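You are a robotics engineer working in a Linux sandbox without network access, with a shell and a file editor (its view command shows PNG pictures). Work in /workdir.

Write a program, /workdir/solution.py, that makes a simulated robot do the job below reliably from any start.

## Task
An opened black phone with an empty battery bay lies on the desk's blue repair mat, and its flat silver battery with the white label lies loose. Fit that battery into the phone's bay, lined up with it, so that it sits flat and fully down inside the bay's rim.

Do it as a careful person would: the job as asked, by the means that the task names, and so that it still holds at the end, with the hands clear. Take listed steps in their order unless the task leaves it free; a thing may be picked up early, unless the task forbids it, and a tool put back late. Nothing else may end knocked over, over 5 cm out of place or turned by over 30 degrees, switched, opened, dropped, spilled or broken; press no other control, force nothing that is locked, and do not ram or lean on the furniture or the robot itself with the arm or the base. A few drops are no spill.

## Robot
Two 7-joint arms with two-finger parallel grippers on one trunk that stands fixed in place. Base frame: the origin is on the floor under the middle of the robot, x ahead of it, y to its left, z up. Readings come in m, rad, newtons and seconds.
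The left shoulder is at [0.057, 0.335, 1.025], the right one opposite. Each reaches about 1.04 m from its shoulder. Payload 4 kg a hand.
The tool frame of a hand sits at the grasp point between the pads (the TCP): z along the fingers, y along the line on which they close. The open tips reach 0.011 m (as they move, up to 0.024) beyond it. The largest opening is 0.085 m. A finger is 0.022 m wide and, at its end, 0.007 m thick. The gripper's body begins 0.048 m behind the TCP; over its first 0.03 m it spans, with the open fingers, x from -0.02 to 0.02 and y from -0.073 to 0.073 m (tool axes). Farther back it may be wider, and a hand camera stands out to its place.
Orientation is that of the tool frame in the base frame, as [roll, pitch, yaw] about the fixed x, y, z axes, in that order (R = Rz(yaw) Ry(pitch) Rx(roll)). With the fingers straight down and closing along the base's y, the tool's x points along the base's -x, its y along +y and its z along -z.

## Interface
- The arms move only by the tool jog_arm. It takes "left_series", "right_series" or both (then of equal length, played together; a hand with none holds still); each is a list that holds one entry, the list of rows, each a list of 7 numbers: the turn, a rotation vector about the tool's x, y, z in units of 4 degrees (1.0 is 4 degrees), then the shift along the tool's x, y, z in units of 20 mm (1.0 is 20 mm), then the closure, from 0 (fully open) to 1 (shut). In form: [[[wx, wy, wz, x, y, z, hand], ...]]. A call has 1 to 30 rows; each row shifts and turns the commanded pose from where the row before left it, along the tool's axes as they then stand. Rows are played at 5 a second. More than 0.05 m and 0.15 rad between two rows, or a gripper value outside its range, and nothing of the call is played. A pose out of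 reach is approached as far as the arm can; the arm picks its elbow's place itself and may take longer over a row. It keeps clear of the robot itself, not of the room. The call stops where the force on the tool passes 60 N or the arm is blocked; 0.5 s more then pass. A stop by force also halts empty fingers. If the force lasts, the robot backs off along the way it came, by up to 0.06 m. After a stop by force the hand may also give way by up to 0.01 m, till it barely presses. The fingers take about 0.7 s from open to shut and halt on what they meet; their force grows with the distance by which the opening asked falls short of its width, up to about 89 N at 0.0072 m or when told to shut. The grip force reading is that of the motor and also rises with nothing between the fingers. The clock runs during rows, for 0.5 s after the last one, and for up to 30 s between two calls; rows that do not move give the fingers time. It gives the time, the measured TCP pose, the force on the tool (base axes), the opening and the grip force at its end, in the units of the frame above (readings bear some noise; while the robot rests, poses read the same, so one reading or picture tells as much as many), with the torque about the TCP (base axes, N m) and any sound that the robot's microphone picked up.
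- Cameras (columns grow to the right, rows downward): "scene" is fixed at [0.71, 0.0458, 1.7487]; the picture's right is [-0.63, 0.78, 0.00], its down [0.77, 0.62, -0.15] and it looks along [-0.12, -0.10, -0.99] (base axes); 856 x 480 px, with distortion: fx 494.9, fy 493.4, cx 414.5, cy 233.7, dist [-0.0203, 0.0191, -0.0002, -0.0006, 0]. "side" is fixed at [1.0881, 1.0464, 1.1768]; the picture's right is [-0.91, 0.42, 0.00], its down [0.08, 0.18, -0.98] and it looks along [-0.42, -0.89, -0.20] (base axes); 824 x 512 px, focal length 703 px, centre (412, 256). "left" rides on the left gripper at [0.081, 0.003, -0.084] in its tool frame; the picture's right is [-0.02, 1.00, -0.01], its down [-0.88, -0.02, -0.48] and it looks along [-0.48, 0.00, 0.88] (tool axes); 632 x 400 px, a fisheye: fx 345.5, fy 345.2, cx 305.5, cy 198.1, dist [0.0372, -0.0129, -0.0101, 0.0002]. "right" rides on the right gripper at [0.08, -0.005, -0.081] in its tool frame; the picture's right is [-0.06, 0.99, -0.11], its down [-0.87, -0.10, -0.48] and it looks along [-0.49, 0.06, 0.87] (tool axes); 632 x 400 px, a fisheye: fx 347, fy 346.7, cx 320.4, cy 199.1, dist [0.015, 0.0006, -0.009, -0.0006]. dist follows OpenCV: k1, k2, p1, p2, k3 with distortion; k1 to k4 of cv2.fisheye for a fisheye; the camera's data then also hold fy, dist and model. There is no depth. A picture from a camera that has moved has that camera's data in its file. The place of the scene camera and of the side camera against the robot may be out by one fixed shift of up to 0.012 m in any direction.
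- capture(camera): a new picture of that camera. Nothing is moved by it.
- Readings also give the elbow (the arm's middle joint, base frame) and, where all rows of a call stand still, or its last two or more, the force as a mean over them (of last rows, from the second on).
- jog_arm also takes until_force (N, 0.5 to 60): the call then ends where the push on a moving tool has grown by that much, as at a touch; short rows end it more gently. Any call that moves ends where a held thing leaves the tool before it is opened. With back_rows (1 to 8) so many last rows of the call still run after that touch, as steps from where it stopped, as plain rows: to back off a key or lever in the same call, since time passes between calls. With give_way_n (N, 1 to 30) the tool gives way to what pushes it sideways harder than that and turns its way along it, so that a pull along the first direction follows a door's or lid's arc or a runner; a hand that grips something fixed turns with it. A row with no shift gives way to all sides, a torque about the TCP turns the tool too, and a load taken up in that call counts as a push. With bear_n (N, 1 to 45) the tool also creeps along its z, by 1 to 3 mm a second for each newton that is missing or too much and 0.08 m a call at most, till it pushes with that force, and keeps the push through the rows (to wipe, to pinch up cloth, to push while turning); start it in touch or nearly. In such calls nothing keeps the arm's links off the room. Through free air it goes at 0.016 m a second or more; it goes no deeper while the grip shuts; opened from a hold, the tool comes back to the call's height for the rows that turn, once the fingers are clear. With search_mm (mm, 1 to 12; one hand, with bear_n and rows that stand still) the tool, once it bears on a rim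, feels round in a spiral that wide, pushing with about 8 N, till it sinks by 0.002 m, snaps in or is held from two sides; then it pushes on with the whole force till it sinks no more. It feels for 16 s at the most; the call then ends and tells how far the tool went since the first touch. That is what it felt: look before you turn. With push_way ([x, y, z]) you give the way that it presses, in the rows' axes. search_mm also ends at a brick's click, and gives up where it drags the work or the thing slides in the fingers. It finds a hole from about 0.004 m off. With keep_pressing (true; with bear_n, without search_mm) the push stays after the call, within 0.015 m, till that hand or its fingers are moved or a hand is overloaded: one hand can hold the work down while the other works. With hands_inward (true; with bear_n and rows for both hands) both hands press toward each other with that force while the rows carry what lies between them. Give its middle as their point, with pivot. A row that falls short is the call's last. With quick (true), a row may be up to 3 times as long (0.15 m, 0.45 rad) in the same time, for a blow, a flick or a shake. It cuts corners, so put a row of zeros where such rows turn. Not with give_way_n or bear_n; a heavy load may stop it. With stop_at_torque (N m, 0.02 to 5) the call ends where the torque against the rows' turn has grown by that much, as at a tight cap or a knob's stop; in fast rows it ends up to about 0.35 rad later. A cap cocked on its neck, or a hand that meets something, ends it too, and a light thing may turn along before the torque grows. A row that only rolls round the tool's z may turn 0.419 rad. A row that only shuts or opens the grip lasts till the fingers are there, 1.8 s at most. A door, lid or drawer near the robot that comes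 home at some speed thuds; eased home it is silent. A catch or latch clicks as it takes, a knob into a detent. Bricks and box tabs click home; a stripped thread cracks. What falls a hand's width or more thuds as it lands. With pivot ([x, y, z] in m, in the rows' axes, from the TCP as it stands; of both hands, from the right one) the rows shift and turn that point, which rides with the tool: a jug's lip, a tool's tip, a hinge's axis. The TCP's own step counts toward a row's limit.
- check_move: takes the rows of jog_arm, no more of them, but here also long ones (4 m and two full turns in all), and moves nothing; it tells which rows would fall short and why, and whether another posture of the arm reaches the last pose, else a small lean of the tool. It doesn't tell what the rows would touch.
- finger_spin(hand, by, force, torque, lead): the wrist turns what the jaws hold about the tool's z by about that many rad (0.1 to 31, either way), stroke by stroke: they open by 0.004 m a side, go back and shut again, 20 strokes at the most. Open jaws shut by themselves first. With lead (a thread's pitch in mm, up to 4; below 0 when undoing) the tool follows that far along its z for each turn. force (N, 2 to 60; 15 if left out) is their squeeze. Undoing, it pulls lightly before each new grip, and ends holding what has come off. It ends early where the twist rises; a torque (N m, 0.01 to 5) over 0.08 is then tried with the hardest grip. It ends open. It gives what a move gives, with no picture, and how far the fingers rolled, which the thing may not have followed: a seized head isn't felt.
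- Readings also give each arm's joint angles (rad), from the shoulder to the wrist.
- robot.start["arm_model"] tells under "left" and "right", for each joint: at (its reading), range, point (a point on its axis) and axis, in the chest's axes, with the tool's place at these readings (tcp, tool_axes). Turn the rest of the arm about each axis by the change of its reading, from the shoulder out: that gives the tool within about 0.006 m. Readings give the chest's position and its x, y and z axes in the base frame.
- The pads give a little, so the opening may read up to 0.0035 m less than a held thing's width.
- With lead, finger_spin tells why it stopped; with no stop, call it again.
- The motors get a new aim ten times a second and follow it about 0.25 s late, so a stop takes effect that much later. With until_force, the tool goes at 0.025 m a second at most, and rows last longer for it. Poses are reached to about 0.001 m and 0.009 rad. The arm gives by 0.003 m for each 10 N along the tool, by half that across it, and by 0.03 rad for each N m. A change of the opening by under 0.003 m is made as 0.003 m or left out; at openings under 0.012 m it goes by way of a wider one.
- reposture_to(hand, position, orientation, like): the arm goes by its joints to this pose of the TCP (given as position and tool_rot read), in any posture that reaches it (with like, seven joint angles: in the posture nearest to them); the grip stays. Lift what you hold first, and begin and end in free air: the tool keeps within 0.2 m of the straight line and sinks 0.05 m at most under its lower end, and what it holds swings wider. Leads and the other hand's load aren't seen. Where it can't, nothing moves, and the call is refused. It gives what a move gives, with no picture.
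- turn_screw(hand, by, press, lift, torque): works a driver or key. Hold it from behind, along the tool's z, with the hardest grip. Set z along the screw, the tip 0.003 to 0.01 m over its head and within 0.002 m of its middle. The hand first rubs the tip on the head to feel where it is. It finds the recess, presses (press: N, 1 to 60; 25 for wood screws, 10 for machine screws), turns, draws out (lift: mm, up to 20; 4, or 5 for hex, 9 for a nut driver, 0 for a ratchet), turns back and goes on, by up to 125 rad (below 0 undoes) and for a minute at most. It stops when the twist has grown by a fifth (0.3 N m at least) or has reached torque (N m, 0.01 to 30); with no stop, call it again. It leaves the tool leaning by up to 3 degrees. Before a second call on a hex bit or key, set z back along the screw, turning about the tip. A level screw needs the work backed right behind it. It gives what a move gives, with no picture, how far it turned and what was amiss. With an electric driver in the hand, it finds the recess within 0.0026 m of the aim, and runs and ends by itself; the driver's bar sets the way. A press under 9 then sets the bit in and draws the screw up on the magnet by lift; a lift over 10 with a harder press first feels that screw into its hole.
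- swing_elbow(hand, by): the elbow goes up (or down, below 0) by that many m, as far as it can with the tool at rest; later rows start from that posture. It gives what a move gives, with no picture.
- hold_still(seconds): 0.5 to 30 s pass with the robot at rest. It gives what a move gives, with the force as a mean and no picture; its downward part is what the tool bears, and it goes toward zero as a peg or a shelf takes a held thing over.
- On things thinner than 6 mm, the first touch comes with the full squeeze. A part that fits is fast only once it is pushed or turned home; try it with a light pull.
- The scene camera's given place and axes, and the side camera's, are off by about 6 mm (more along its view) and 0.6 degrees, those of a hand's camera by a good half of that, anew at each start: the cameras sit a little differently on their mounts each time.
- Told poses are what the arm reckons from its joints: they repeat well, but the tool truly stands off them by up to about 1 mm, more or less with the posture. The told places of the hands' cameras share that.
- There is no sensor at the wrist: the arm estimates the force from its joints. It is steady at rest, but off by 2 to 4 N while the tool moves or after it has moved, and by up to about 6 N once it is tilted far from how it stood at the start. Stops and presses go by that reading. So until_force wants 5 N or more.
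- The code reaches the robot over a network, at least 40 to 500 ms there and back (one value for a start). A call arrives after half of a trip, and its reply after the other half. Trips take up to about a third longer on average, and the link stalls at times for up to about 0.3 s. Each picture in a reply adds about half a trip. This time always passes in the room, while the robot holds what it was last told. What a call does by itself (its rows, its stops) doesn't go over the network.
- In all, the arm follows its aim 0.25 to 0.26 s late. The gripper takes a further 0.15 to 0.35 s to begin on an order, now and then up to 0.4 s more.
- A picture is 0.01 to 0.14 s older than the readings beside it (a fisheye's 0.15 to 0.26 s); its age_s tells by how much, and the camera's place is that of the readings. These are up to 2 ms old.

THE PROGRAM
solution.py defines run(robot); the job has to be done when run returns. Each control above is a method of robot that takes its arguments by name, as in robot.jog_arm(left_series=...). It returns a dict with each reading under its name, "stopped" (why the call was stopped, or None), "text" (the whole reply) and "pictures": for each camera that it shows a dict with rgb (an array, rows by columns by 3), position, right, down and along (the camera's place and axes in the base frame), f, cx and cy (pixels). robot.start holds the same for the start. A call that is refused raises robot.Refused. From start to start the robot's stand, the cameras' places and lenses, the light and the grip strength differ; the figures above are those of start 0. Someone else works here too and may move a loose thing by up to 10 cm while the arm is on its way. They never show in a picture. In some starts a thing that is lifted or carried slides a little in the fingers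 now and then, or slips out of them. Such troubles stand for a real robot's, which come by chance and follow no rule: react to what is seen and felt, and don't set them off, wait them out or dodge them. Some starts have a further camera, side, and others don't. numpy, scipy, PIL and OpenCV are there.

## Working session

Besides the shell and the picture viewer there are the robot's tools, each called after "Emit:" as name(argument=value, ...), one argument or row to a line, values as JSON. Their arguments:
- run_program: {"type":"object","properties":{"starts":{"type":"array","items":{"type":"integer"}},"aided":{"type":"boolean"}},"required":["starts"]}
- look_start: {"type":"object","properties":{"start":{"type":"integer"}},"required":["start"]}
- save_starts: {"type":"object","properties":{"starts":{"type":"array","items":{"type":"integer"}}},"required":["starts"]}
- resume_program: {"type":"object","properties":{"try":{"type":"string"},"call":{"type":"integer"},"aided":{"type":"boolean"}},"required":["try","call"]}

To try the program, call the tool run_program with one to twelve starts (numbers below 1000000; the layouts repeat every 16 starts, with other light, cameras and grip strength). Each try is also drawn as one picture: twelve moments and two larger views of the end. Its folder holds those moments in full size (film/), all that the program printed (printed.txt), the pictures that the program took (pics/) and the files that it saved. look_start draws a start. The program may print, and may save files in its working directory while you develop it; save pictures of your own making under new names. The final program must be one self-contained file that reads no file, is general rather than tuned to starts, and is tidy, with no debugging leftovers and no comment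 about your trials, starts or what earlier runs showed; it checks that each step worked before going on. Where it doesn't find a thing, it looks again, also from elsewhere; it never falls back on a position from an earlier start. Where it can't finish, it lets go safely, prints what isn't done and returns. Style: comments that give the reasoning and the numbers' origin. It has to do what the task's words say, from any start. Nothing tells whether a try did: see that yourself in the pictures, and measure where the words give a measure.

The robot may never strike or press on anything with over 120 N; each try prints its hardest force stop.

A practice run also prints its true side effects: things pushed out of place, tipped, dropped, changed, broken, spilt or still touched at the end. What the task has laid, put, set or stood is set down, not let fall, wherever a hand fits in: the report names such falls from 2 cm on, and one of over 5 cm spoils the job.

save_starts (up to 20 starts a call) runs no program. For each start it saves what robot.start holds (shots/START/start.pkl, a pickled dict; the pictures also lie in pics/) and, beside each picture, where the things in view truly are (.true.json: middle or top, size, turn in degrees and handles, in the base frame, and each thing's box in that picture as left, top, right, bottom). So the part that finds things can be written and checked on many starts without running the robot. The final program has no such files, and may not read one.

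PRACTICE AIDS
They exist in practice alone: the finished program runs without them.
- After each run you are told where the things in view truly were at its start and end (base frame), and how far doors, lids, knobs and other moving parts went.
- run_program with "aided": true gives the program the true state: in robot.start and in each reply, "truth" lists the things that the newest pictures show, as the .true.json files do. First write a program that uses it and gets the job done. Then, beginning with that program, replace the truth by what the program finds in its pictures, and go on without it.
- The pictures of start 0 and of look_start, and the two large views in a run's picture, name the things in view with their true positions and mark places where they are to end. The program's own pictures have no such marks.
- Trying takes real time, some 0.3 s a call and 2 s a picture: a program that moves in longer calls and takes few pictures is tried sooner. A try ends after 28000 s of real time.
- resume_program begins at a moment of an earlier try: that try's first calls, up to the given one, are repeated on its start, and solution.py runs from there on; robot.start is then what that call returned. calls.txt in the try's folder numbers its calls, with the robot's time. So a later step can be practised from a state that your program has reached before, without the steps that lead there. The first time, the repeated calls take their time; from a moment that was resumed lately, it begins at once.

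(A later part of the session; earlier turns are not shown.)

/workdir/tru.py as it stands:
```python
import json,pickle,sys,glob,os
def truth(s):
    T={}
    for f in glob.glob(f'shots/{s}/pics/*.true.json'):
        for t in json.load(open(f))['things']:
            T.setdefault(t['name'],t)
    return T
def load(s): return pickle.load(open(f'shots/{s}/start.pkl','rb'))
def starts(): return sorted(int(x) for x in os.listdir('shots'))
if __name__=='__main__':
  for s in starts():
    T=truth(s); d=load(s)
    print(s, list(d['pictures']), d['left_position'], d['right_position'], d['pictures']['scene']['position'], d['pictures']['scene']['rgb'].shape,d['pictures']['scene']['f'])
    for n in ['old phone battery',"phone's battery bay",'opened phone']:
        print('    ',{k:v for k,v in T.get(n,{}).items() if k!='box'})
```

```bash
cd /workdir; python3 -c "
from tru import *
import numpy as np
for s in sorted(starts(),key=lambda s:(s%16,s)):
  T=truth(s); d=load(s); b=T['phone\'s battery bay']; a=T['old phone battery']
  y=np.radians(b['yaw']+180); e=np.array(a['centre'])-b['top']; k=a['size'][0]/0.09
  print(s%16,s,'side' in d['pictures'],b['top'],b['size'],b['yaw'],'|',a['centre'],a['size'],a['yaw'],a['tilt'],'rel',np.round(np.array([e[0]*np.cos(y)+e[1]*np.sin(y),-e[0]*np.sin(y)+e[1]*np.cos(y)])/k,3), 'z/k %.3f'%(a['foot_top_z'][0]/k), d['pictures']['left']['f'],d['pictures']['left']['rgb'].shape)
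"
```

```text
0 0 True [0.729, 0.007, 0.819] [0.097, 0.068] -136.0 | [0.864, 0.088, 0.82] [0.093, 0.065, 0.006] -136.0 0 rel [ 0.148 -0.034] z/k 0.791 345.5 (400, 632, 3)
0 16 True [0.729, 0.007, 0.819] [0.097, 0.068] -136.0 | [0.864, 0.088, 0.82] [0.093, 0.065, 0.006] -136.0 0 rel [ 0.148 -0.034] z/k 0.791 351.1 (400, 632, 3)
0 32 True [0.729, 0.007, 0.819] [0.097, 0.068] -136.0 | [0.864, 0.088, 0.82] [0.093, 0.065, 0.006] -136.0 0 rel [ 0.148 -0.034] z/k 0.791 321.0 (400, 632, 3)
0 900000 True [0.729, 0.007, 0.819] [0.097, 0.068] -136.0 | [0.864, 0.088, 0.82] [0.093, 0.065, 0.006] -136.0 0 rel [ 0.148 -0.034] z/k 0.791 346.6 (400, 632, 3)
1 1 True [0.706, -0.005, 0.823] [0.098, 0.069] -134.0 | [0.841, 0.081, 0.823] [0.095, 0.066, 0.006] -134.0 0 rel [ 0.147 -0.035] z/k 0.777 328.0 (400, 632, 3)
1 17 True [0.706, -0.004, 0.823] [0.098, 0.069] -134.0 | [0.841, 0.082, 0.823] [0.095, 0.066, 0.006] -134.0 0 rel [ 0.147 -0.035] z/k 0.777 325.6 (400, 632, 3)
1 33 True [0.706, -0.005, 0.823] [0.098, 0.069] -134.0 | [0.841, 0.081, 0.823] [0.095, 0.066, 0.006] -134.0 0 rel [ 0.147 -0.035] z/k 0.777 338.3 (400, 632, 3)
1 900001 True [0.706, -0.004, 0.823] [0.098, 0.069] -134.0 | [0.841, 0.082, 0.823] [0.095, 0.066, 0.006] -134.0 0 rel [ 0.147 -0.035] z/k 0.777 346.0 (400, 632, 3)
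2 2 True [0.671, -0.064, 0.839] [0.1, 0.07] -137.0 | [0.812, 0.017, 0.839] [0.097, 0.068, 0.006] -137.0 0 rel [ 0.147 -0.034] z/k 0.776 331.4 (400, 632, 3)
2 18 True [0.671, -0.064, 0.839] [0.1, 0.07] -137.0 | [0.812, 0.017, 0.839] [0.097, 0.068, 0.006] -137.0 0 rel [ 0.147 -0.034] z/k 0.776 342.8 (400, 632, 3)
2 34 True [0.671, -0.064, 0.839] [0.1, 0.07] -137.0 | [0.812, 0.017, 0.839] [0.097, 0.068, 0.006] -137.0 0 rel [ 0.147 -0.034] z/k 0.776 351.2 (400, 632, 3)
3 3 True [0.729, -0.074, 0.84] [0.1, 0.07] -139.0 | [0.874, 0.0, 0.84] [0.097, 0.068, 0.006] -139.0 0 rel [ 0.147 -0.036] z/k 0.777 353.2 (400, 632, 3)
3 19 True [0.729, -0.074, 0.84] [0.1, 0.07] -139.0 | [0.874, 0.0, 0.84] [0.097, 0.068, 0.006] -139.0 0 rel [ 0.147 -0.036] z/k 0.777 331.0 (400, 632, 3)
3 35 True [0.729, -0.074, 0.84] [0.1, 0.07] -139.0 | [0.874, 0.0, 0.84] [0.097, 0.068, 0.006] -139.0 0 rel [ 0.147 -0.036] z/k 0.777 346.3 (400, 632, 3)
3 900003 True [0.729, -0.074, 0.84] [0.1, 0.07] -139.0 | [0.874, 0.0, 0.84] [0.097, 0.068, 0.006] -139.0 0 rel [ 0.147 -0.036] z/k 0.777 325.3 (400, 632, 3)
4 4 True [0.712, -0.063, 0.737] [0.086, 0.061] -134.0 | [0.83, 0.014, 0.737] [0.084, 0.059, 0.005] -134.0 0 rel [ 0.147 -0.034] z/k 0.786 356.8 (400, 632, 3)
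4 20 True [0.712, -0.063, 0.737] [0.086, 0.061] -134.0 | [0.83, 0.014, 0.737] [0.084, 0.059, 0.005] -134.0 0 rel [ 0.147 -0.034] z/k 0.786 333.5 (400, 632, 3)
5 5 True [0.696, -0.104, 0.741] [0.088, 0.062] -137.0 | [0.822, -0.033, 0.742] [0.086, 0.06, 0.005] -137.0 0 rel [ 0.147 -0.036] z/k 0.773 343.7 (400, 632, 3)
5 21 True [0.696, -0.104, 0.741] [0.088, 0.062] -137.0 | [0.822, -0.033, 0.742] [0.086, 0.06, 0.005] -137.0 0 rel [ 0.147 -0.036] z/k 0.773 316.5 (400, 632, 3)
6 6 True [0.708, 0.079, 0.731] [0.086, 0.06] -128.0 | [0.818, 0.166, 0.732] [0.083, 0.058, 0.005] -128.0 0 rel [ 0.148 -0.036] z/k 0.790 317.9 (400, 632, 3)
6 22 True [0.708, 0.079, 0.731] [0.086, 0.06] -128.0 | [0.818, 0.166, 0.732] [0.083, 0.058, 0.005] -128.0 0 rel [ 0.148 -0.036] z/k 0.790 319.5 (400, 632, 3)
7 7 True [0.549, 0.466, 0.831] [0.097, 0.068] -97.0 | [0.604, 0.615, 0.831] [0.094, 0.066, 0.006] -97.0 0 rel [ 0.148 -0.035] z/k 0.793 334.6 (400, 632, 3)
7 23 True [0.549, 0.466, 0.831] [0.097, 0.068] -97.0 | [0.604, 0.615, 0.831] [0.094, 0.066, 0.006] -97.0 0 rel [ 0.148 -0.035] z/k 0.793 324.4 (400, 632, 3)
7 900007 True [0.549, 0.466, 0.831] [0.097, 0.068] -97.0 | [0.604, 0.615, 0.831] [0.094, 0.066, 0.006] -97.0 0 rel [ 0.148 -0.035] z/k 0.793 344.7 (400, 632, 3)
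8 8 True [0.666, -0.039, 0.843] [0.099, 0.07] -134.0 | [0.802, 0.048, 0.843] [0.096, 0.067, 0.006] -134.0 0 rel [ 0.147 -0.035] z/k 0.787 332.6 (400, 632, 3)
8 24 True [0.666, -0.039, 0.843] [0.099, 0.07] -134.0 | [0.802, 0.048, 0.843] [0.096, 0.067, 0.006] -134.0 0 rel [ 0.147 -0.035] z/k 0.787 307.8 (400, 632, 3)
8 1000 True [0.666, -0.039, 0.843] [0.099, 0.07] -134.0 | [0.802, 0.048, 0.843] [0.096, 0.067, 0.006] -134.0 0 rel [ 0.147 -0.035] z/k 0.787 322.0 (400, 632, 3)
8 50008 True [0.666, -0.039, 0.843] [0.099, 0.07] -134.0 | [0.802, 0.048, 0.843] [0.096, 0.067, 0.006] -134.0 0 rel [ 0.147 -0.035] z/k 0.787 320.5 (400, 632, 3)
9 9 True [0.693, -0.095, 0.749] [0.09, 0.063] -140.0 | [0.824, -0.029, 0.75] [0.087, 0.061, 0.005] -140.0 0 rel [ 0.148 -0.035] z/k 0.773 322.7 (400, 632, 3)
9 25 True [0.693, -0.095, 0.749] [0.09, 0.063] -140.0 | [0.824, -0.029, 0.75] [0.087, 0.061, 0.005] -140.0 0 rel [ 0.148 -0.035] z/k 0.773 327.4 (400, 632, 3)
9 1001 True [0.693, -0.095, 0.749] [0.09, 0.063] -140.0 | [0.824, -0.029, 0.75] [0.087, 0.061, 0.005] -140.0 0 rel [ 0.148 -0.035] z/k 0.773 320.5 (400, 632, 3)
9 50009 True [0.693, -0.095, 0.749] [0.09, 0.063] -140.0 | [0.824, -0.03, 0.75] [0.087, 0.061, 0.005] -140.0 0 rel [ 0.147 -0.036] z/k 0.773 357.0 (400, 632, 3)
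10 10 True [0.683, -0.062, 0.753] [0.089, 0.062] -134.0 | [0.805, 0.016, 0.753] [0.086, 0.06, 0.005] -134.0 0 rel [ 0.147 -0.035] z/k 0.786 346.6 (400, 632, 3)
10 26 True [0.683, -0.062, 0.753] [0.089, 0.062] -134.0 | [0.805, 0.016, 0.753] [0.086, 0.06, 0.005] -134.0 0 rel [ 0.147 -0.035] z/k 0.786 322.7 (400, 632, 3)
10 1002 True [0.683, -0.062, 0.753] [0.089, 0.062] -134.0 | [0.805, 0.016, 0.753] [0.086, 0.06, 0.005] -134.0 0 rel [ 0.147 -0.035] z/k 0.786 317.9 (400, 632, 3)
10 50010 True [0.683, -0.062, 0.753] [0.089, 0.062] -134.0 | [0.805, 0.016, 0.753] [0.086, 0.06, 0.005] -134.0 0 rel [ 0.147 -0.035] z/k 0.786 309.3 (400, 632, 3)
11 11 True [0.547, 0.457, 0.727] [0.086, 0.061] -96.0 | [0.593, 0.59, 0.727] [0.083, 0.058, 0.005] -96.0 0 rel [ 0.149 -0.035] z/k 0.786 324.8 (400, 632, 3)
11 27 True [0.547, 0.457, 0.727] [0.086, 0.061] -96.0 | [0.593, 0.59, 0.727] [0.083, 0.058, 0.005] -96.0 0 rel [ 0.149 -0.035] z/k 0.786 332.2 (400, 632, 3)
11 1003 True [0.547, 0.457, 0.727] [0.086, 0.061] -96.0 | [0.593, 0.59, 0.727] [0.083, 0.058, 0.005] -96.0 0 rel [ 0.149 -0.035] z/k 0.786 318.9 (400, 632, 3)
11 50011 True [0.547, 0.457, 0.727] [0.086, 0.061] -96.0 | [0.593, 0.59, 0.727] [0.083, 0.058, 0.005] -96.0 0 rel [ 0.149 -0.035] z/k 0.786 333.4 (400, 632, 3)
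12 12 True [0.688, -0.044, 0.755] [0.09, 0.063] -134.0 | [0.811, 0.036, 0.756] [0.087, 0.061, 0.005] -134.0 0 rel [ 0.148 -0.034] z/k 0.779 331.4 (400, 632, 3)
12 28 True [0.688, -0.044, 0.755] [0.09, 0.063] -134.0 | [0.811, 0.036, 0.756] [0.087, 0.061, 0.005] -134.0 0 rel [ 0.148 -0.034] z/k 0.779 343.1 (400, 632, 3)
12 1004 True [0.688, -0.044, 0.755] [0.09, 0.063] -134.0 | [0.811, 0.036, 0.756] [0.087, 0.061, 0.005] -134.0 0 rel [ 0.148 -0.034] z/k 0.779 350.5 (400, 632, 3)
12 50012 True [0.688, -0.044, 0.755] [0.09, 0.063] -134.0 | [0.811, 0.036, 0.756] [0.087, 0.061, 0.005] -134.0 0 rel [ 0.148 -0.034] z/k 0.779 323.1 (400, 632, 3)
13 13 True [0.671, -0.101, 0.749] [0.088, 0.062] -140.0 | [0.8, -0.036, 0.749] [0.085, 0.06, 0.005] -140.0 0 rel [ 0.149 -0.035] z/k 0.791 333.8 (400, 632, 3)
13 29 True [0.671, -0.101, 0.749] [0.088, 0.062] -140.0 | [0.8, -0.036, 0.749] [0.085, 0.06, 0.005] -140.0 0 rel [ 0.149 -0.035] z/k 0.791 319.6 (400, 632, 3)
13 1005 True [0.671, -0.101, 0.749] [0.088, 0.062] -140.0 | [0.8, -0.036, 0.749] [0.085, 0.06, 0.005] -140.0 0 rel [ 0.149 -0.035] z/k 0.791 323.6 (400, 632, 3)
13 50013 True [0.671, -0.101, 0.749] [0.088, 0.062] -140.0 | [0.8, -0.036, 0.749] [0.085, 0.06, 0.005] -140.0 0 rel [ 0.149 -0.035] z/k 0.791 322.6 (400, 632, 3)
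14 14 True [0.705, -0.066, 0.812] [0.097, 0.068] -134.0 | [0.839, 0.019, 0.813] [0.094, 0.066, 0.006] -134.0 0 rel [ 0.148 -0.036] z/k 0.776 320.8 (400, 632, 3)
14 30 True [0.705, -0.066, 0.812] [0.097, 0.068] -134.0 | [0.839, 0.019, 0.813] [0.094, 0.066, 0.006] -134.0 0 rel [ 0.148 -0.036] z/k 0.776 348.9 (400, 632, 3)
14 1006 True [0.705, -0.066, 0.812] [0.097, 0.068] -134.0 | [0.839, 0.019, 0.813] [0.094, 0.066, 0.006] -134.0 0 rel [ 0.148 -0.036] z/k 0.776 347.7 (400, 632, 3)
14 50014 True [0.705, -0.066, 0.812] [0.097, 0.068] -134.0 | [0.839, 0.019, 0.813] [0.094, 0.066, 0.006] -134.0 0 rel [ 0.148 -0.036] z/k 0.776 317.4 (400, 632, 3)
15 15 True [0.691, -0.055, 0.822] [0.098, 0.069] -133.0 | [0.825, 0.033, 0.822] [0.095, 0.067, 0.006] -133.0 0 rel [ 0.148 -0.036] z/k 0.776 329.2 (400, 632, 3)
15 31 True [0.691, -0.055, 0.822] [0.098, 0.069] -133.0 | [0.825, 0.033, 0.822] [0.095, 0.067, 0.006] -133.0 0 rel [ 0.148 -0.036] z/k 0.776 341.7 (400, 632, 3)
15 1007 True [0.691, -0.055, 0.822] [0.098, 0.069] -133.0 | [0.825, 0.033, 0.822] [0.095, 0.067, 0.006] -133.0 0 rel [ 0.148 -0.036] z/k 0.776 332.8 (400, 632, 3)
15 50015 True [0.691, -0.055, 0.822] [0.098, 0.069] -133.0 | [0.825, 0.033, 0.822] [0.095, 0.067, 0.006] -133.0 0 rel [ 0.148 -0.036] z/k 0.776 328.4 (400, 632, 3)
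```

```bash
cd /workdir; cat > kin.py <<'E'
import numpy as np
from scipy.spatial.transform import Rotation as Ro
from scipy.optimize import least_squares
from tru import *
def fk(m,q,chest):
    R=np.eye(3); t=np.zeros(3); pts=[]
    for i in range(7):
        p=np.array(m['point'][i]); a=np.array(m['axis'][i])
        pts.append(R@p+t+chest)
        Q=Ro.from_rotvec(a/np.linalg.norm(a)*(q[i]-m['at'][i])).as_matrix()
        t=t+R@(p-Q@p); R=R@Q
    return R@np.array(m['tcp'])+t+chest, R@np.array(m['tool_axes']).T, np.array(pts)
def tool(yaw,th):
    u=np.array([np.cos(yaw),np.sin(yaw),0]); Z=np.array([0,0,1.])
    z=np.sin(th)*u-np.cos(th)*Z; x=np.cos(th)*u+np.sin(th)*Z
    return np.stack([x,np.cross(z,x),z],1)
if __name__=='__main__':
  for s in range(16):
    T=truth(s); d=load(s); b=T["phone's battery bay"]; a=T['old phone battery']; y=np.radians(b['yaw']+180)
    out=[]
    for h,sg in (('left',1),('right',-1)):
        sh=np.array([0.057,0.335*sg,1.025])
        for P in (a['centre'],b['top']):
            ok=[t for t in range(0,80) if np.linalg.norm(np.array(P)+tool(y,np.radians(t))@[0.011*(t>0),0,-0.328]-sh)<0.72]
            out.append(ok[0] if ok else None)
    h='left' if out[0]==0 else 'right'
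    m=d['arm_model'][h]; R=tool(y,np.radians(40)); P=np.array(a['centre'])+R@[0.011,0,-0.018]
    q0=np.array(m['at']); q0[6]=0
    def f(q):
        p,Q,_=fk(m,q,np.array(d['chest position']))
        return np.r_[p-P,0.3*Ro.from_matrix(Q.T@R).as_rotvec(),1e-3*(q-q0)]
    r=least_squares(f,q0)
    print(s,out,h,np.round(m['at'],2),np.round(r.x,2),np.round(fk(m,r.x,np.array(d['chest position']))[2][3],2))
E
python3 kin.py
```

```text
0 [None, 26, 41, 10] right [ 0.02  0.27 -0.55  1.39  0.14  1.52  2.58] [ 0.31  1.34 -0.49  0.44  0.25  0.74  0.37] [ 0.45 -0.21  1.12]
1 [None, 20, 36, 6] right [-0.1   0.23 -0.63  1.41  0.14  1.54  2.62] [ 0.25  1.26 -0.56  0.65  0.32  0.65  0.35] [ 0.45 -0.24  1.16]
2 [None, 28, 26, 0] right [-0.02  0.3  -0.62  1.51  0.18  1.38  2.53] [ 0.11  1.1  -0.57  1.01  0.37  0.48  0.25] [ 0.43 -0.3   1.22]
3 [None, None, 36, 5] right [-0.24  0.22 -0.73  1.57  0.15  1.41  2.64] [ 0.13  1.24 -0.6   0.66  0.36  0.67  0.34] [ 0.45 -0.28  1.16]
4 [None, None, 28, 0] right [-0.46  0.54 -1.11  1.45  0.48  1.44  2.49] [ 0.02  1.38 -0.87  0.9   0.83  0.49  0.16] [ 0.47 -0.33  1.11]
5 [None, None, 22, 0] right [-0.44  0.78 -1.08  1.39  0.68  1.37  2.5 ] [-0.08  1.35 -0.91  1.05  1.01  0.45 -0.02] [ 0.47 -0.37  1.12]
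6 [37, 0, 41, 12] right [ 0.04  0.6  -0.64  1.34  0.36  1.31  2.46] [ 0.38  1.49 -0.68  0.42  0.42  0.66  0.42] [ 0.45 -0.18  1.06]
7 [0, 0, None, 52] left [-0.06  0.14  0.5   1.4  -0.07  1.62 -2.59] [ 0.39  1.04  1.04  1.58 -0.34  0.59 -0.99] [0.4  0.2  1.23]
8 [None, 11, 27, 0] right [-0.29  0.53 -0.97  1.35  0.43  1.48  2.49] [ 0.08  1.17 -0.81  0.97  0.72  0.57  0.08] [ 0.45 -0.31  1.19]
9 [None, None, 23, 0] right [-0.38  0.76 -1.    1.34  0.63  1.38  2.53] [-0.04  1.29 -0.79  1.06  0.93  0.4  -0.08] [ 0.46 -0.35  1.15]
10 [None, None, 23, 0] right [-0.59  0.65 -1.36  1.52  0.64  1.49  2.36] [-0.04  1.37 -1.01  1.03  1.14  0.52 -0.08] [ 0.47 -0.35  1.11]
11 [0, 0, None, 52] left [-0.02  0.28  0.61  1.72 -0.17  1.19 -2.47] [ 0.44  1.25  1.02  1.63 -0.57  0.48 -0.98] [0.43 0.17 1.15]
12 [None, 23, 26, 0] right [-0.1   0.52 -0.74  1.32  0.35  1.43  2.52] [ 0.1   1.27 -0.67  0.97  0.58  0.41  0.21] [ 0.46 -0.3   1.15]
13 [None, None, 18, 0] right [-0.37  0.58 -1.07  1.44  0.51  1.42  2.44] [-0.02  1.21 -0.66  1.19  0.84  0.29 -0.1 ] [ 0.45 -0.35  1.18]
14 [None, None, 31, 0] right [-0.4   0.43 -0.86  1.51  0.33  1.35  2.65] [ 0.07  1.26 -0.77  0.82  0.58  0.59  0.29] [ 0.46 -0.31  1.16]
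15 [None, None, 30, 0] right [-0.68  0.33 -1.34  1.52  0.32  1.54  2.49] [ 0.04  1.28 -0.93  0.87  0.81  0.63  0.16] [ 0.46 -0.32  1.15]
```

```bash
cd /workdir; cat > solution.py <<'E'
import numpy as np, pickle
from scipy.spatial.transform import Rotation as Ro
Z=np.array([0,0,1.])
def tool(yaw,th):
    u=np.array([np.cos(yaw),np.sin(yaw),0])
    z=np.sin(th)*u-np.cos(th)*Z; x=np.cos(th)*u+np.sin(th)*Z
    return np.stack([x,np.cross(z,x),z],1)
LOG=[]
class Arm:
    def __init__(s,robot,h):
        s.robot=robot; s.h=h; s.take(robot.start); s.c=0.0
    def take(s,r):
        s.r=r; s.p=np.array(r[s.h+'_position']); s.R=Ro.from_euler('xyz',r[s.h+'_tool_rot']).as_matrix()
    def go(s,p,R,c=None,step=0.03,turn=0.12,tag='',hold=0,**kw):
        if c is not None: s.c=c
        w=Ro.from_matrix(s.R.T@R).as_rotvec(); d=p-s.p
        n=int(max(1,np.ceil(np.linalg.norm(d)/step),np.ceil(np.linalg.norm(w)/turn)))
        rows=[]; Q=s.R
        for i in range(n):
            rows.append([*map(float,w/n/np.radians(4)),*map(float,Q.T@d/n/0.02),s.c]); Q=Q@Ro.from_rotvec(w/n).as_matrix()
        rows+= [[0,0,0,0,0,0,s.c]]*hold
        r=s.robot.jog_arm(**{s.h+'_series':[rows]},**kw); s.take(r); LOG.append((tag,r))
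        print(tag,'t',r['time_s'],'err',np.round((s.p-p)*1e3,2),np.round(Ro.from_matrix(s.R@R.T).as_rotvec()*1e3,1),'F',r[s.h+'_ft_force'],'w',r[s.h+'_width'],r[s.h+'_grip_force'],r['stopped'],list(r.get('pictures',{})),r[s.h+'_joint angles'],s.p)
        return r
def run(robot):
  try:
    T={t['name']:t for t in robot.start['truth']} if isinstance(robot.start['truth'],list) else {t['name']:t for t in robot.start['truth']['things']}
    a=T['old phone battery']; b=T["phone's battery bay"]; y=np.radians(b['yaw']+180)
    A=Arm(robot,'right'); R=tool(y,np.radians(42)); off=R@[0.011,0,-0.018]
    B=np.array(b['top']); C=np.array(a['centre'])
    r=A.go(B+off+0.10*Z,R,tag='bay100'); print(r['text'])
    A.go(B+off+0.10*Z,R,tag='again')
    A.go(B+off+0.025*Z,R,tag='bay25')
    r=robot.capture(camera='right'); LOG.append(('cap',r)); print(r['text'], list(r))
    A.go((B+C)/2+off+0.025*Z,R,tag='mid')
    A.go(C+off+0.025*Z,R,tag='bat25')
    A.go(C+off+0.010*Z,R,tag='bat10')
    r=A.go(C+off-0.015*Z,R,tag='touch',step=0.001,until_force=6); print(r['text'])
    A.go(A.p+0.01*Z,R,tag='up')
    A.go(A.p,R,c=0.12,tag='part',hold=3)
    r=A.go(A.p-0.02*Z,R,tag='touch',step=0.001,until_force=6); print(r['text'])
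    A.go(A.p+0.004*Z,R,tag='up')
    for c in (0.18,0.22,0.26,0.30):
        A.go(A.p,R,c=c,tag='grip%.2f'%c,hold=3)
    p=A.p.copy()
    A.go(p+0.022*Z,R,tag='lift',step=0.005)
    D=B-C; D[2]=0
    A.go(p+D+0.022*Z,R,tag='over',step=0.015)
    A.go(p+D+0.012*Z,R,tag='low',step=0.005)
    r=A.go(p+D-0.002*Z,R,tag='touch',step=0.001,until_force=6); print(r['text'])
    r=A.go(A.p+0.001*Z,R,tag='ease')
    r=A.go(A.p,R,c=0.1,tag='open',hold=3); print(r['text'])
    A.go(A.p+0.02*Z,R,tag='up')
  finally:
    pickle.dump(LOG,open('log.pkl','wb'))
E
```

```text
(no output)
```

Emit:
run_program(
  starts=[0],
  aided=true,
)

```text
start 0: the program ran to its end; ended at 43 s after 23 calls; force stops 0; side effects: none; picture: runs/004_start0/film.png
truly, at the start (base frame, m): old phone battery middle [0.864, 0.088, 0.82], turned -136.0 degrees; phone's battery bay top [0.729, 0.007, 0.819], turned -136.0 degrees; computer mouse middle [0.556, -0.246, 0.833], turned -131.0 degrees; curved paper cutting middle [0.58, -0.155, 0.817], its own corners [[0.566, -0.143, 0.817], [0.561, -0.145, 0.817], [0.59, -0.173, 0.817], [0.599, -0.161, 0.817]], 100% lying open; mouse pad middle [0.555, -0.277, 0.815], turned -136.0 degrees; plastic pry sheet middle [0.621, -0.197, 0.817], its own corners [[0.625, -0.164, 0.817], [0.588, -0.196, 0.817], [0.637, -0.241, 0.817], [0.665, -0.201, 0.817]], 100% lying open; pointed paper cutting middle [0.61, -0.263, 0.817], its own corners [[0.601, -0.251, 0.817], [0.591, -0.261, 0.817], [0.624, -0.271, 0.817], [0.624, -0.27, 0.817]], 100% lying open; long paper cutting middle [0.668, -0.205, 0.816], its own corners [[0.666, -0.165, 0.814], [0.648, -0.241, 0.817], [0.66, -0.239, 0.817], [0.684, -0.181, 0.814]], 100% lying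 open; yellow-capped screwdriver middle [0.668, -0.085, 0.821], turned 157.0 degrees; bamboo toothbrush middle [0.704, -0.117, 0.824], turned -17.0 degrees; green screwdriver middle [0.7, -0.128, 0.821], turned 160.0 degrees; mouse cord middle [0.58, -0.421, 0.822]; opened phone middle [0.737, 0.015, 0.822], turned -136.0 degrees
truly, at the end (base frame, m): old phone battery middle [0.73, 0.007, 0.822], turned -135.0 degrees; phone's battery bay top [0.729, 0.006, 0.819], turned -135.0 degrees; opened phone middle [0.738, 0.014, 0.822], turned -135.0 degrees; yellow-capped screwdriver middle [0.668, -0.085, 0.821], turned 157.0 degrees; bamboo toothbrush middle [0.704, -0.117, 0.824], turned -17.0 degrees; green screwdriver middle [0.7, -0.128, 0.821], turned 160.0 degrees; silicone repair mat middle [0.89, -0.01, 0.819], turned -134.0 degrees; cased phone middle [0.876, -0.079, 0.896], turned -134.0 degrees; front camera module middle [0.799, -0.189, 0.819], turned -86.0 degrees; long paper cutting middle [0.668, -0.205, 0.816], its own corners [[0.666, -0.165, 0.814], [0.648, -0.241, 0.817], [0.66, -0.239, 0.817], [0.684, -0.181, 0.814]], 100% lying open; curved paper cutting middle [0.58, -0.155, 0.817], its own corners [[0.566, -0.143, 0.817], [0.561, -0.145, 0.817], [0.59, -0.173, 0.817], [0.599, -0.161, 0.817]], 100% lying open; SIM card middle [0.805, -0.205, 0.817], turned -114.0 degrees; plastic pry sheet middle [0.621, -0.197, 0.817], its own corners [[0.625, -0.164, 0.817], [0.588, -0.196, 0.817], [0.637, -0.241, 0.817], [0.665, -0.201, 0.817]], 100% lying open; left desk drawer middle [0.894, -0.061, 0.712], slid to 0.0 (shut 0.0, open 0.322); bubble wrap sleeve middle [0.964, -0.002, 0.874], its own corners [[0.921, 0.06, 0.819], [0.897, -0.037, 0.819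], [1.004, -0.063, 0.931], [1.028, 0.034, 0.932]], 76% lying open; side key strip middle [0.804, -0.214, 0.818], turned 172.0 degrees
truly, parts that move: column clamp knob turns from 0 (shut) to 90 (open) degrees: 0 at the start, 0 to 0 on the way, 0 at the end; microscope focus block slides from -88 (shut) to 104 (open) mm: -0.1 at the start, -0.1 to -0.1 on the way, -0.1 at the end; focus knob turns from -108 (shut) to 360 (open) degrees: -3.1 at the start, -9.5 to -3.1 on the way, -9.5 at the end; left desk drawer slides from 0 (shut) to 322 (open) mm: 0 at the start, 0 to 0 on the way, 0 at the end
 0.0653 47.6 stopped in row 10 (right hand): the force on the tool changed by as much as was asked; the commanded pose now lies on the row's line, as far along as the tool got [] [0.182, 0.906, -0.298, 1.45, -0.553, 0.159, 1.004] [0.7269 0.0035 0.8474]
time_s: 39.1
left_position: [0.484, 0.249, 1.0556]
left_tool_rot: [-3.141, 0.002, -3.14]
left_ft_force: [0.0, 0.4, 0.8]
left_torque: [0.11, 0.2, 0.1]
left_width: 0.0852
left_grip_force: 0.1
left_joint angles: [-0.503, 0.51, -1.121, 1.449, 0.457, 1.466, 2.525]
left_elbow: [0.231, 0.434, 1.395]
right_position: [0.7269, 0.0035, 0.8474]
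right_tool_rot: [3.14, -0.738, 0.773]
right_ft_force: [-0.1, 2.0, 4.0]
right_torque: [-0.18, 0.25, 0.02]
right_width: 0.0653
right_grip_force: 47.6
right_joint angles: [0.182, 0.906, -0.298, 1.45, -0.553, 0.159, 1.004]
right_elbow: [0.385, -0.276, 1.286]
right joints allow a turn about the tool's z of: [4.538, -3.665]
chest position: [0.0002, -0.0, 1.0247]
chest axes: [[1.0, 0.0, 0.0], [0.0, 1.0, 0.0], [0.0, 0.0, 1.0]]
stopped in row 10 (right hand): the force on the tool changed by as much as was asked; the commanded pose now lies on the row's line, as far along as the tool got
ease t 40.0 err [-0.4 -0.1 -0.5] [-3.2  3.9 -4.5] F [-0.1, 2.0, 3.1] w 0.0653 47.5 None [] [0.201, 0.899, -0.269, 1.445, -0.559, 0.175, 0.984] [0.7265 0.0034 0.8479]
open t 41.5 err [ 1.  -0.1  0.5] [5.4 2.5 1.1] F [0.5, 0.6, 4.4] w 0.0772 0.0 None [] [0.183, 0.904, -0.291, 1.443, -0.557, 0.173, 0.998] [0.7275 0.0033 0.8484]
time_s: 41.5
left_position: [0.4841, 0.249, 1.0556]
left_tool_rot: [-3.141, 0.002, -3.14]
left_ft_force: [0.0, 0.5, 1.0]
left_mean force: [0.01, 0.51, 0.99]
left_torque: [0.08, 0.09, 0.05]
left_width: 0.0852
left_grip_force: 0.0
left_joint angles: [-0.503, 0.51, -1.121, 1.449, 0.457, 1.466, 2.525]
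left_elbow: [0.231, 0.434, 1.395]
right_position: [0.7275, 0.0033, 0.8484]
right_tool_rot: [-3.134, -0.735, 0.764]
right_ft_force: [0.5, 0.6, 4.4]
right_mean force: [0.48, 1.03, 4.21]
right_torque: [-0.25, 0.44, 0.11]
right_width: 0.0772
right_grip_force: 0.0
right_joint angles: [0.183, 0.904, -0.291, 1.443, -0.557, 0.173, 0.998]
right_elbow: [0.3849, -0.2752, 1.2862]
right joints allow a turn about the tool's z of: [4.538, -3.491]
chest position: [0.0002, -0.0, 1.0247]
chest axes: [[1.0, 0.0, 0.0], [0.0, 1.0, 0.0], [0.0, 0.0, 1.0]]
up t 42.5 err [-0.9  0.  -0.9] [-2.5 -2.3 -0. ] F [0.6, -0.1, 1.8] w 0.0772 0.0 None [] [0.209, 0.864, -0.25, 1.44, -0.553, 0.211, 0.965] [0.7266 0.0033 0.8675]
```

```bash
cd /workdir/runs/004_start0; ls -R . | head -40; grep -E "^[a-zA-Z0-9.]+ t " printed.txt; cat calls.txt | cut -c1-200 | head -8
```

```text
.:
calls.txt
film
film.png
log.pkl
pics
printed.txt
solution.py

./film:
00_0s.png
01_6s.png
02_6s.png
03_12s.png
04_17s.png
05_23s.png
06_23s.png
07_29s.png
08_35s.png
09_42s.png
10_42s.png
11_43s.png

./pics:
000_left.json
000_left.png
000_right.json
000_right.png
000_scene.json
000_scene.png
000_side.json
000_side.png
005_right.json
005_right.png
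bay100 t 4.9 err [-0.32  0.59 -0.14] [2.5 6.6 3.8] F [0.1, 0.4, 3.1] w 0.0852 0.1 None [] [0.283, 0.749, -0.119, 1.375, -0.553, 0.401, 0.873] [0.7259 0.0049 0.9396]
again t 5.8 err [ 0.28 -0.41  0.46] [-6.3 -0.5 -4.3] F [-1.0, 0.5, 4.0] w 0.0852 0.1 None [] [0.295, 0.745, -0.105, 1.382, -0.55, 0.389, 0.864] [0.7265 0.0039 0.9402]
bay25 t 7.4 err [-0.02  0.79 -0.94] [ 5.7 -4.2  3.1] F [0.8, 0.4, 5.2] w 0.0852 0.0 None [] [0.197, 0.874, -0.271, 1.443, -0.565, 0.197, 0.99] [0.7262 0.0051 0.8638]
mid t 9.1 err [-0.22 -0.41  0.36] [-1.6  1.3  1.8] F [-2.2, 1.1, 3.7] w 0.0852 0.1 None [] [0.354, 1.007, -0.044, 1.079, -0.572, 0.433, 0.852] [0.7935 0.0444 0.8656]
bat25 t 10.4 err [ 0.28 -0.31 -0.24] [-1.8  2.5  1.5] F [-0.8, 0.7, 2.7] w 0.0852 0.0 None [] [0.415, 1.248, 0.106, 0.522, -0.511, 0.73, 0.625] [0.8615 0.085  0.8655]
bat10 t 11.6 err [ 0.78 -0.31  0.66] [ 0.5 -2.2 -8. ] F [-0.4, 0.9, 3.3] w 0.0852 0.1 None [] [0.417, 1.255, 0.098, 0.553, -0.515, 0.684, 0.634] [0.862  0.085  0.8514]
touch t 17.3 err [ 0.58 -1.11  7.06] [ 1.7 -1.1  2.5] F [0.6, 1.3, 5.3] w 0.0852 0.3 stopped in row 25 (right hand): the force on the tool changed by as much as was asked; the commanded pose now lies on the row's line, as far along as the tool got [] [0.408, 1.278, 0.077, 0.56, -0.518, 0.658, 0.665] [0.8618 0.0842 0.8328]
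up t 18.2 err [-1.   0.  -1.2] [-1.4 -1.3  0.3] F [0.6, 2.1, 2.4] w 0.0852 0.1 None [] [0.41, 1.264, 0.08, 0.564, -0.515, 0.67, 0.656] [0.8608 0.0842 0.8416]
part t 19.7 err [0.2 0.1 0.2] [ 0.5 -2.2  1. ] F [-0.8, 1.5, 2.6] w 0.0751 0.1 None [] [0.41, 1.264, 0.08, 0.564, -0.515, 0.67, 0.656] [0.861  0.0843 0.8418]
touch t 23.4 err [ 0.4 -0.1 13.6] [-0.3 -0.3  1.7] F [0.6, 0.3, 5.2] w 0.0751 0.2 stopped in row 15 (right hand): the force on the tool changed by as much as was asked; the commanded pose now lies on the row's line, as far along as the tool got [] [0.408, 1.276, 0.077, 0.559, -0.513, 0.665, 0.66] [0.8614 0.0842 0.8354]
up t 24.3 err [-0.5  0.5 -0.5] [-0.9 -0.8  1. ] F [-1.2, 0.3, 3.7] w 0.0751 0.0 None [] [0.41, 1.269, 0.077, 0.562, -0.513, 0.667, 0.656] [0.8609 0.0847 0.8389]
grip0.18 t 25.9 err [0.1 0.1 0.5] [ 0.5 -2.2 -8. ] F [-1.0, -0.1, 4.8] w 0.0703 0.0 None [] [0.414, 1.265, 0.082, 0.569, -0.511, 0.66, 0.646] [0.861  0.0848 0.8394]
grip0.22 t 27.4 err [ 0.  -0.1 -0.1] [ 0.5 -2.2  1. ] F [0.2, 1.5, 4.2] w 0.0665 0.2 None [] [0.41, 1.269, 0.077, 0.562, -0.511, 0.667, 0.656] [0.861  0.0847 0.8393]
grip0.26 t 29.0 err [-0.1  0.   0.1] [ 0.5 -2.2  1. ] F [0.1, 1.0, 4.2] w 0.0653 14.3 None [] [0.41, 1.267, 0.077, 0.562, -0.511, 0.667, 0.656] [0.8609 0.0847 0.8394]
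grip0.30 t 30.5 err [ 0.8 -0.5  0.4] [ 1.4  5.6 -0.5] F [0.0, 1.1, 6.0] w 0.0653 48.1 None [] [0.408, 1.276, 0.08, 0.539, -0.511, 0.688, 0.646] [0.8617 0.0842 0.8398]
lift t 32.2 err [-0.4  0.5 -0.1] [-6.6  6.2  0.7] F [-0.5, 0.7, 1.6] w 0.0653 48.2 None [] [0.414, 1.253, 0.098, 0.518, -0.496, 0.73, 0.616] [0.8613 0.0847 0.8617]
over t 35.2 err [-0.5 -0.5 -1.4] [-0.9 -0.8  1. ] F [1.0, 1.4, 2.6] w 0.0653 48.2 None [] [0.201, 0.878, -0.262, 1.443, -0.56, 0.199, 0.983] [0.7262 0.0027 0.8604]
low t 36.3 err [0.7 0.4 0.3] [ 5.4 -7.3  1. ] F [-0.4, 0.2, 3.0] w 0.0653 48.1 None [] [0.183, 0.897, -0.293, 1.45, -0.559, 0.166, 1.002] [0.7274 0.0036 0.8521]
touch t 39.1 err [0.2 0.3 9.6] [ 2.6 -4.4  4. ] F [-0.1, 2.0, 4.0] w 0.0653 47.6 stopped in row 10 (right hand): the force on the tool changed by as much as was asked; the commanded pose now lies on the row's line, as far along as the tool got [] [0.182, 0.906, -0.298, 1.45, -0.553, 0.159, 1.004] [0.7269 0.0035 0.8474]
ease t 40.0 err [-0.4 -0.1 -0.5] [-3.2  3.9 -4.5] F [-0.1, 2.0, 3.1] w 0.0653 47.5 None [] [0.201, 0.899, -0.269, 1.445, -0.559, 0.175, 0.984] [0.7265 0.0034 0.8479]
open t 41.5 err [ 1.  -0.1  0.5] [5.4 2.5 1.1] F [0.5, 0.6, 4.4] w 0.0772 0.0 None [] [0.183, 0.904, -0.291, 1.443, -0.557, 0.173, 0.998] [0.7275 0.0033 0.8484]
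up t 42.5 err [-0.9  0.  -0.9] [-2.5 -2.3 -0. ] F [0.6, -0.1, 1.8] w 0.0772 0.0 None [] [0.209, 0.864, -0.25, 1.44, -0.553, 0.211, 0.965] [0.7266 0.0033 0.8675]
1 4.9 s jog_arm
2 5.8 s jog_arm
3 7.4 s jog_arm
4 7.6 s capture
5 9.1 s jog_arm
6 10.4 s jog_arm
7 11.6 s jog_arm
8 17.3 s jog_arm
```

View /workdir/runs/004_start0/film.png

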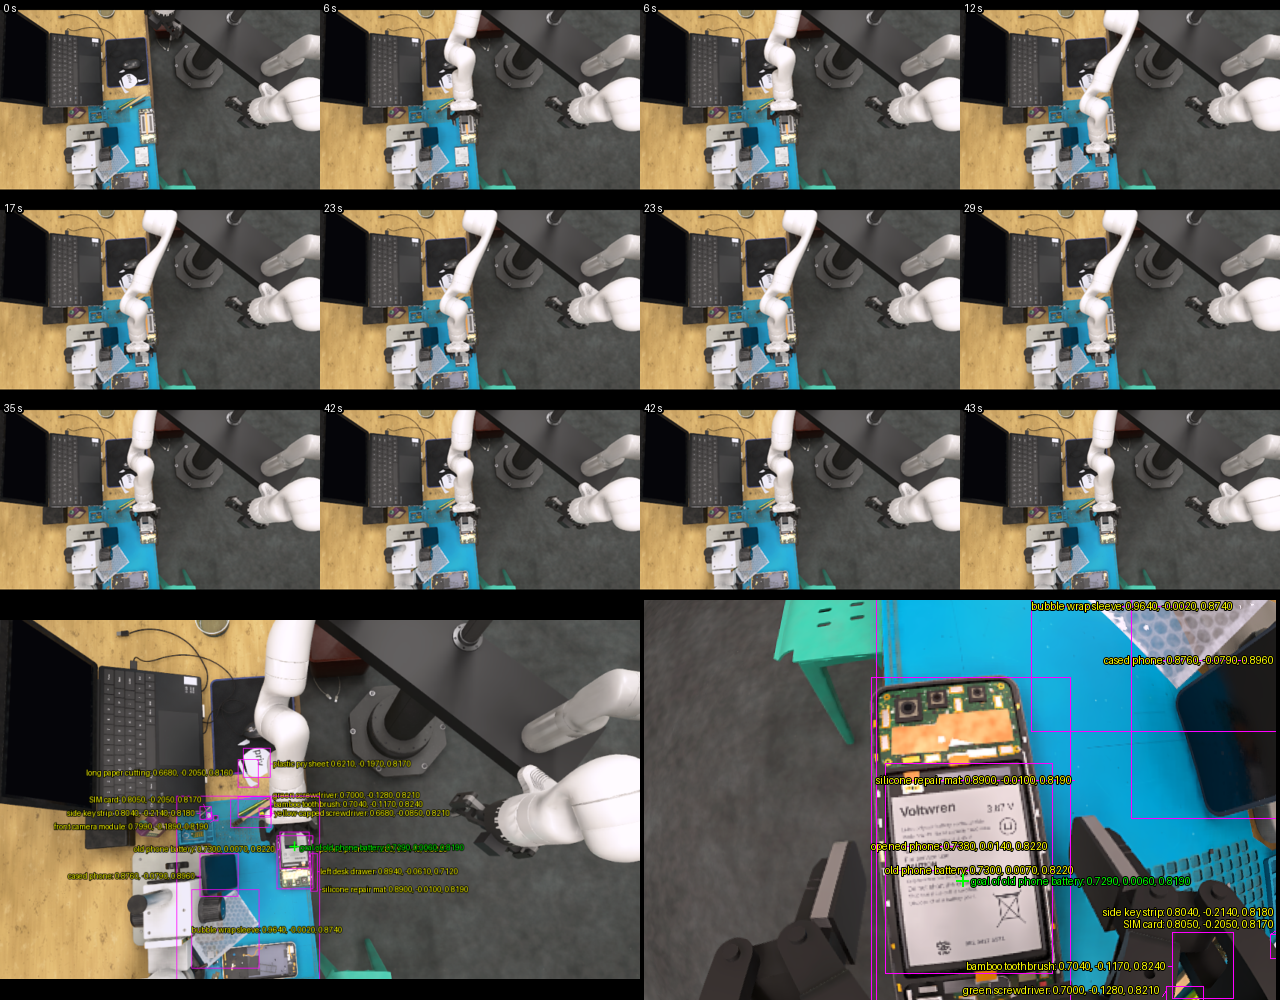

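```bash
cd /workdir; cp solution.py exp0.py; python3 - <<'E'
import pickle
L=pickle.load(open('runs/004_start0/log.pkl','rb'))
print([k for k in L[-1][1]]); print(L[3][1]['text'], list(L[3][1])); print(L[3][1]['truth'][:2]); print(L[-1][1].get('truth')[:2])
E
cat > solution.py <<'E'
def run(robot):
    robot.hold_still(seconds=22); robot.hold_still(seconds=21)
E
```

```text
['stopped', 'text', 'time_s', 'left_position', 'left_tool_rot', 'left_ft_force', 'left_torque', 'left_width', 'left_grip_force', 'left_joint angles', 'left_elbow', 'right_position', 'right_tool_rot', 'right_ft_force', 'right_torque', 'right_width', 'right_grip_force', 'right_joint angles', 'right_elbow', "right joints allow a turn about the tool's z of", 'chest position', 'chest axes', 'truth', 'pictures']
taken ['stopped', 'text', 'taken', 'truth', 'pictures']
[{'name': 'old phone battery', 'centre': [0.864, 0.088, 0.82], 'size': [0.093, 0.065, 0.006], 'yaw': -136.0, 'tilt': 0, 'foot_top_z': [0.817, 0.823]}, {'name': "phone's battery bay", 'top': [0.729, 0.007, 0.819], 'size': [0.097, 0.068], 'yaw': -136.0}]
[{'name': 'old phone battery', 'centre': [0.73, 0.007, 0.822], 'size': [0.093, 0.065, 0.006], 'yaw': -135.0, 'tilt': 0, 'foot_top_z': [0.819, 0.825]}, {'name': "phone's battery bay", 'top': [0.729, 0.006, 0.819], 'size': [0.097, 0.068], 'yaw': -135.0}]
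```

Emit:
run_program(
  starts=[0],
  aided=true,
)

```text
start 0: the program ran to its end; ended at 44 s after 2 calls; force stops 0; side effects: none; picture: runs/005_start0/film.png
truly, at the start (base frame, m): old phone battery middle [0.864, 0.088, 0.82], turned -136.0 degrees; phone's battery bay top [0.729, 0.007, 0.819], turned -136.0 degrees; computer mouse middle [0.556, -0.246, 0.833], turned -131.0 degrees; curved paper cutting middle [0.58, -0.155, 0.817], its own corners [[0.566, -0.143, 0.817], [0.561, -0.145, 0.817], [0.59, -0.173, 0.817], [0.599, -0.161, 0.817]], 100% lying open; mouse pad middle [0.555, -0.277, 0.815], turned -136.0 degrees; plastic pry sheet middle [0.621, -0.197, 0.817], its own corners [[0.625, -0.164, 0.817], [0.588, -0.196, 0.817], [0.637, -0.241, 0.817], [0.665, -0.201, 0.817]], 100% lying open; pointed paper cutting middle [0.61, -0.263, 0.817], its own corners [[0.601, -0.251, 0.817], [0.591, -0.261, 0.817], [0.624, -0.271, 0.817], [0.624, -0.27, 0.817]], 100% lying open; long paper cutting middle [0.668, -0.205, 0.816], its own corners [[0.666, -0.165, 0.814], [0.648, -0.241, 0.817], [0.66, -0.239, 0.817], [0.684, -0.181, 0.814]], 100% lying open; yellow-capped screwdriver middle [0.668, -0.085, 0.821], turned 157.0 degrees; bamboo toothbrush middle [0.704, -0.117, 0.824], turned -17.0 degrees; green screwdriver middle [0.7, -0.128, 0.821], turned 160.0 degrees; mouse cord middle [0.58, -0.421, 0.822]; opened phone middle [0.737, 0.015, 0.822], turned -136.0 degrees
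truly, at the end (base frame, m): old phone battery middle [0.864, 0.088, 0.82], turned -136.0 degrees; phone's battery bay top [0.729, 0.007, 0.819], turned -136.0 degrees; computer mouse middle [0.556, -0.246, 0.833], turned -131.0 degrees; curved paper cutting middle [0.58, -0.155, 0.817], its own corners [[0.566, -0.143, 0.817], [0.561, -0.145, 0.817], [0.59, -0.173, 0.817], [0.599, -0.161, 0.817]], 100% lying open; mouse pad middle [0.555, -0.277, 0.815], turned -136.0 degrees; plastic pry sheet middle [0.621, -0.197, 0.817], its own corners [[0.625, -0.164, 0.817], [0.588, -0.196, 0.817], [0.637, -0.241, 0.817], [0.665, -0.201, 0.817]], 100% lying open; pointed paper cutting middle [0.61, -0.263, 0.817], its own corners [[0.601, -0.251, 0.817], [0.591, -0.261, 0.817], [0.624, -0.271, 0.817], [0.624, -0.27, 0.817]], 100% lying open; long paper cutting middle [0.668, -0.205, 0.816], its own corners [[0.666, -0.165, 0.814], [0.648, -0.241, 0.817], [0.66, -0.239, 0.817], [0.684, -0.181, 0.814]], 100% lying open; yellow-capped screwdriver middle [0.668, -0.085, 0.821], turned 157.0 degrees; bamboo toothbrush middle [0.704, -0.117, 0.824], turned -17.0 degrees; green screwdriver middle [0.7, -0.128, 0.821], turned 160.0 degrees; mouse cord middle [0.58, -0.421, 0.822]; opened phone middle [0.737, 0.015, 0.822], turned -136.0 degrees
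```

View /workdir/runs/004_start0/pics/005_right.png

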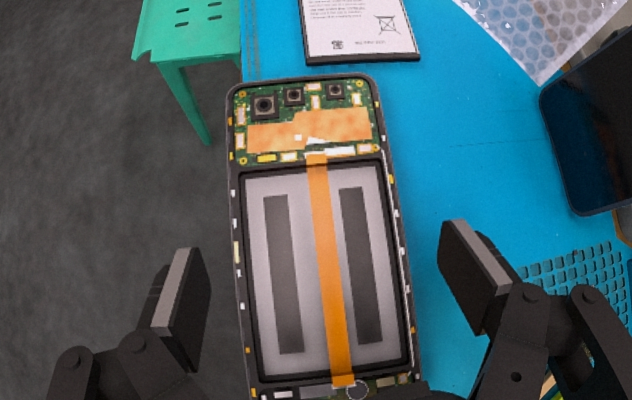

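```bash
cd /workdir; python3 - <<'E'
s=open('exp0.py').read()
i=s.index("    r=A.go(B+off+0.10*Z"); j=s.index("  finally")
s=s[:i]+'''    A.go(B+off+0.10*Z,R,tag='bay100')
    A.go(B+off+0.025*Z,R,tag='bay25')
    def raw(w,d,tag):
        r=robot.jog_arm(right_series=[[[*map(float,R.T@np.array(w)/np.radians(4)),*map(float,R.T@np.array(d)/0.02),0]]])
        print(tag,r['right_position'],r['right_tool_rot'],r['right_ft_force'])
    for i in range(12): raw([0,0,0],[0.0002,0,0],'x')
    for i in range(8): raw([0,0,0],[-0.0002,0,0],'-x')
    for i in range(8): raw([0,0,0],[0,0.0003,0],'y')
    for i in range(8): raw([0,0,0.003],[0,0,0],'rz')
    for i in range(8): raw([0.003,0,0],[0,0,0],'rx')
    for i in range(4):
        r=robot.hold_still(seconds=30); print(r['right_position'],r['right_tool_rot'])
    robot.capture(camera='right')
'''+s[j:]
open('solution.py','w').write(s)
E
```

```text
(no output)
```

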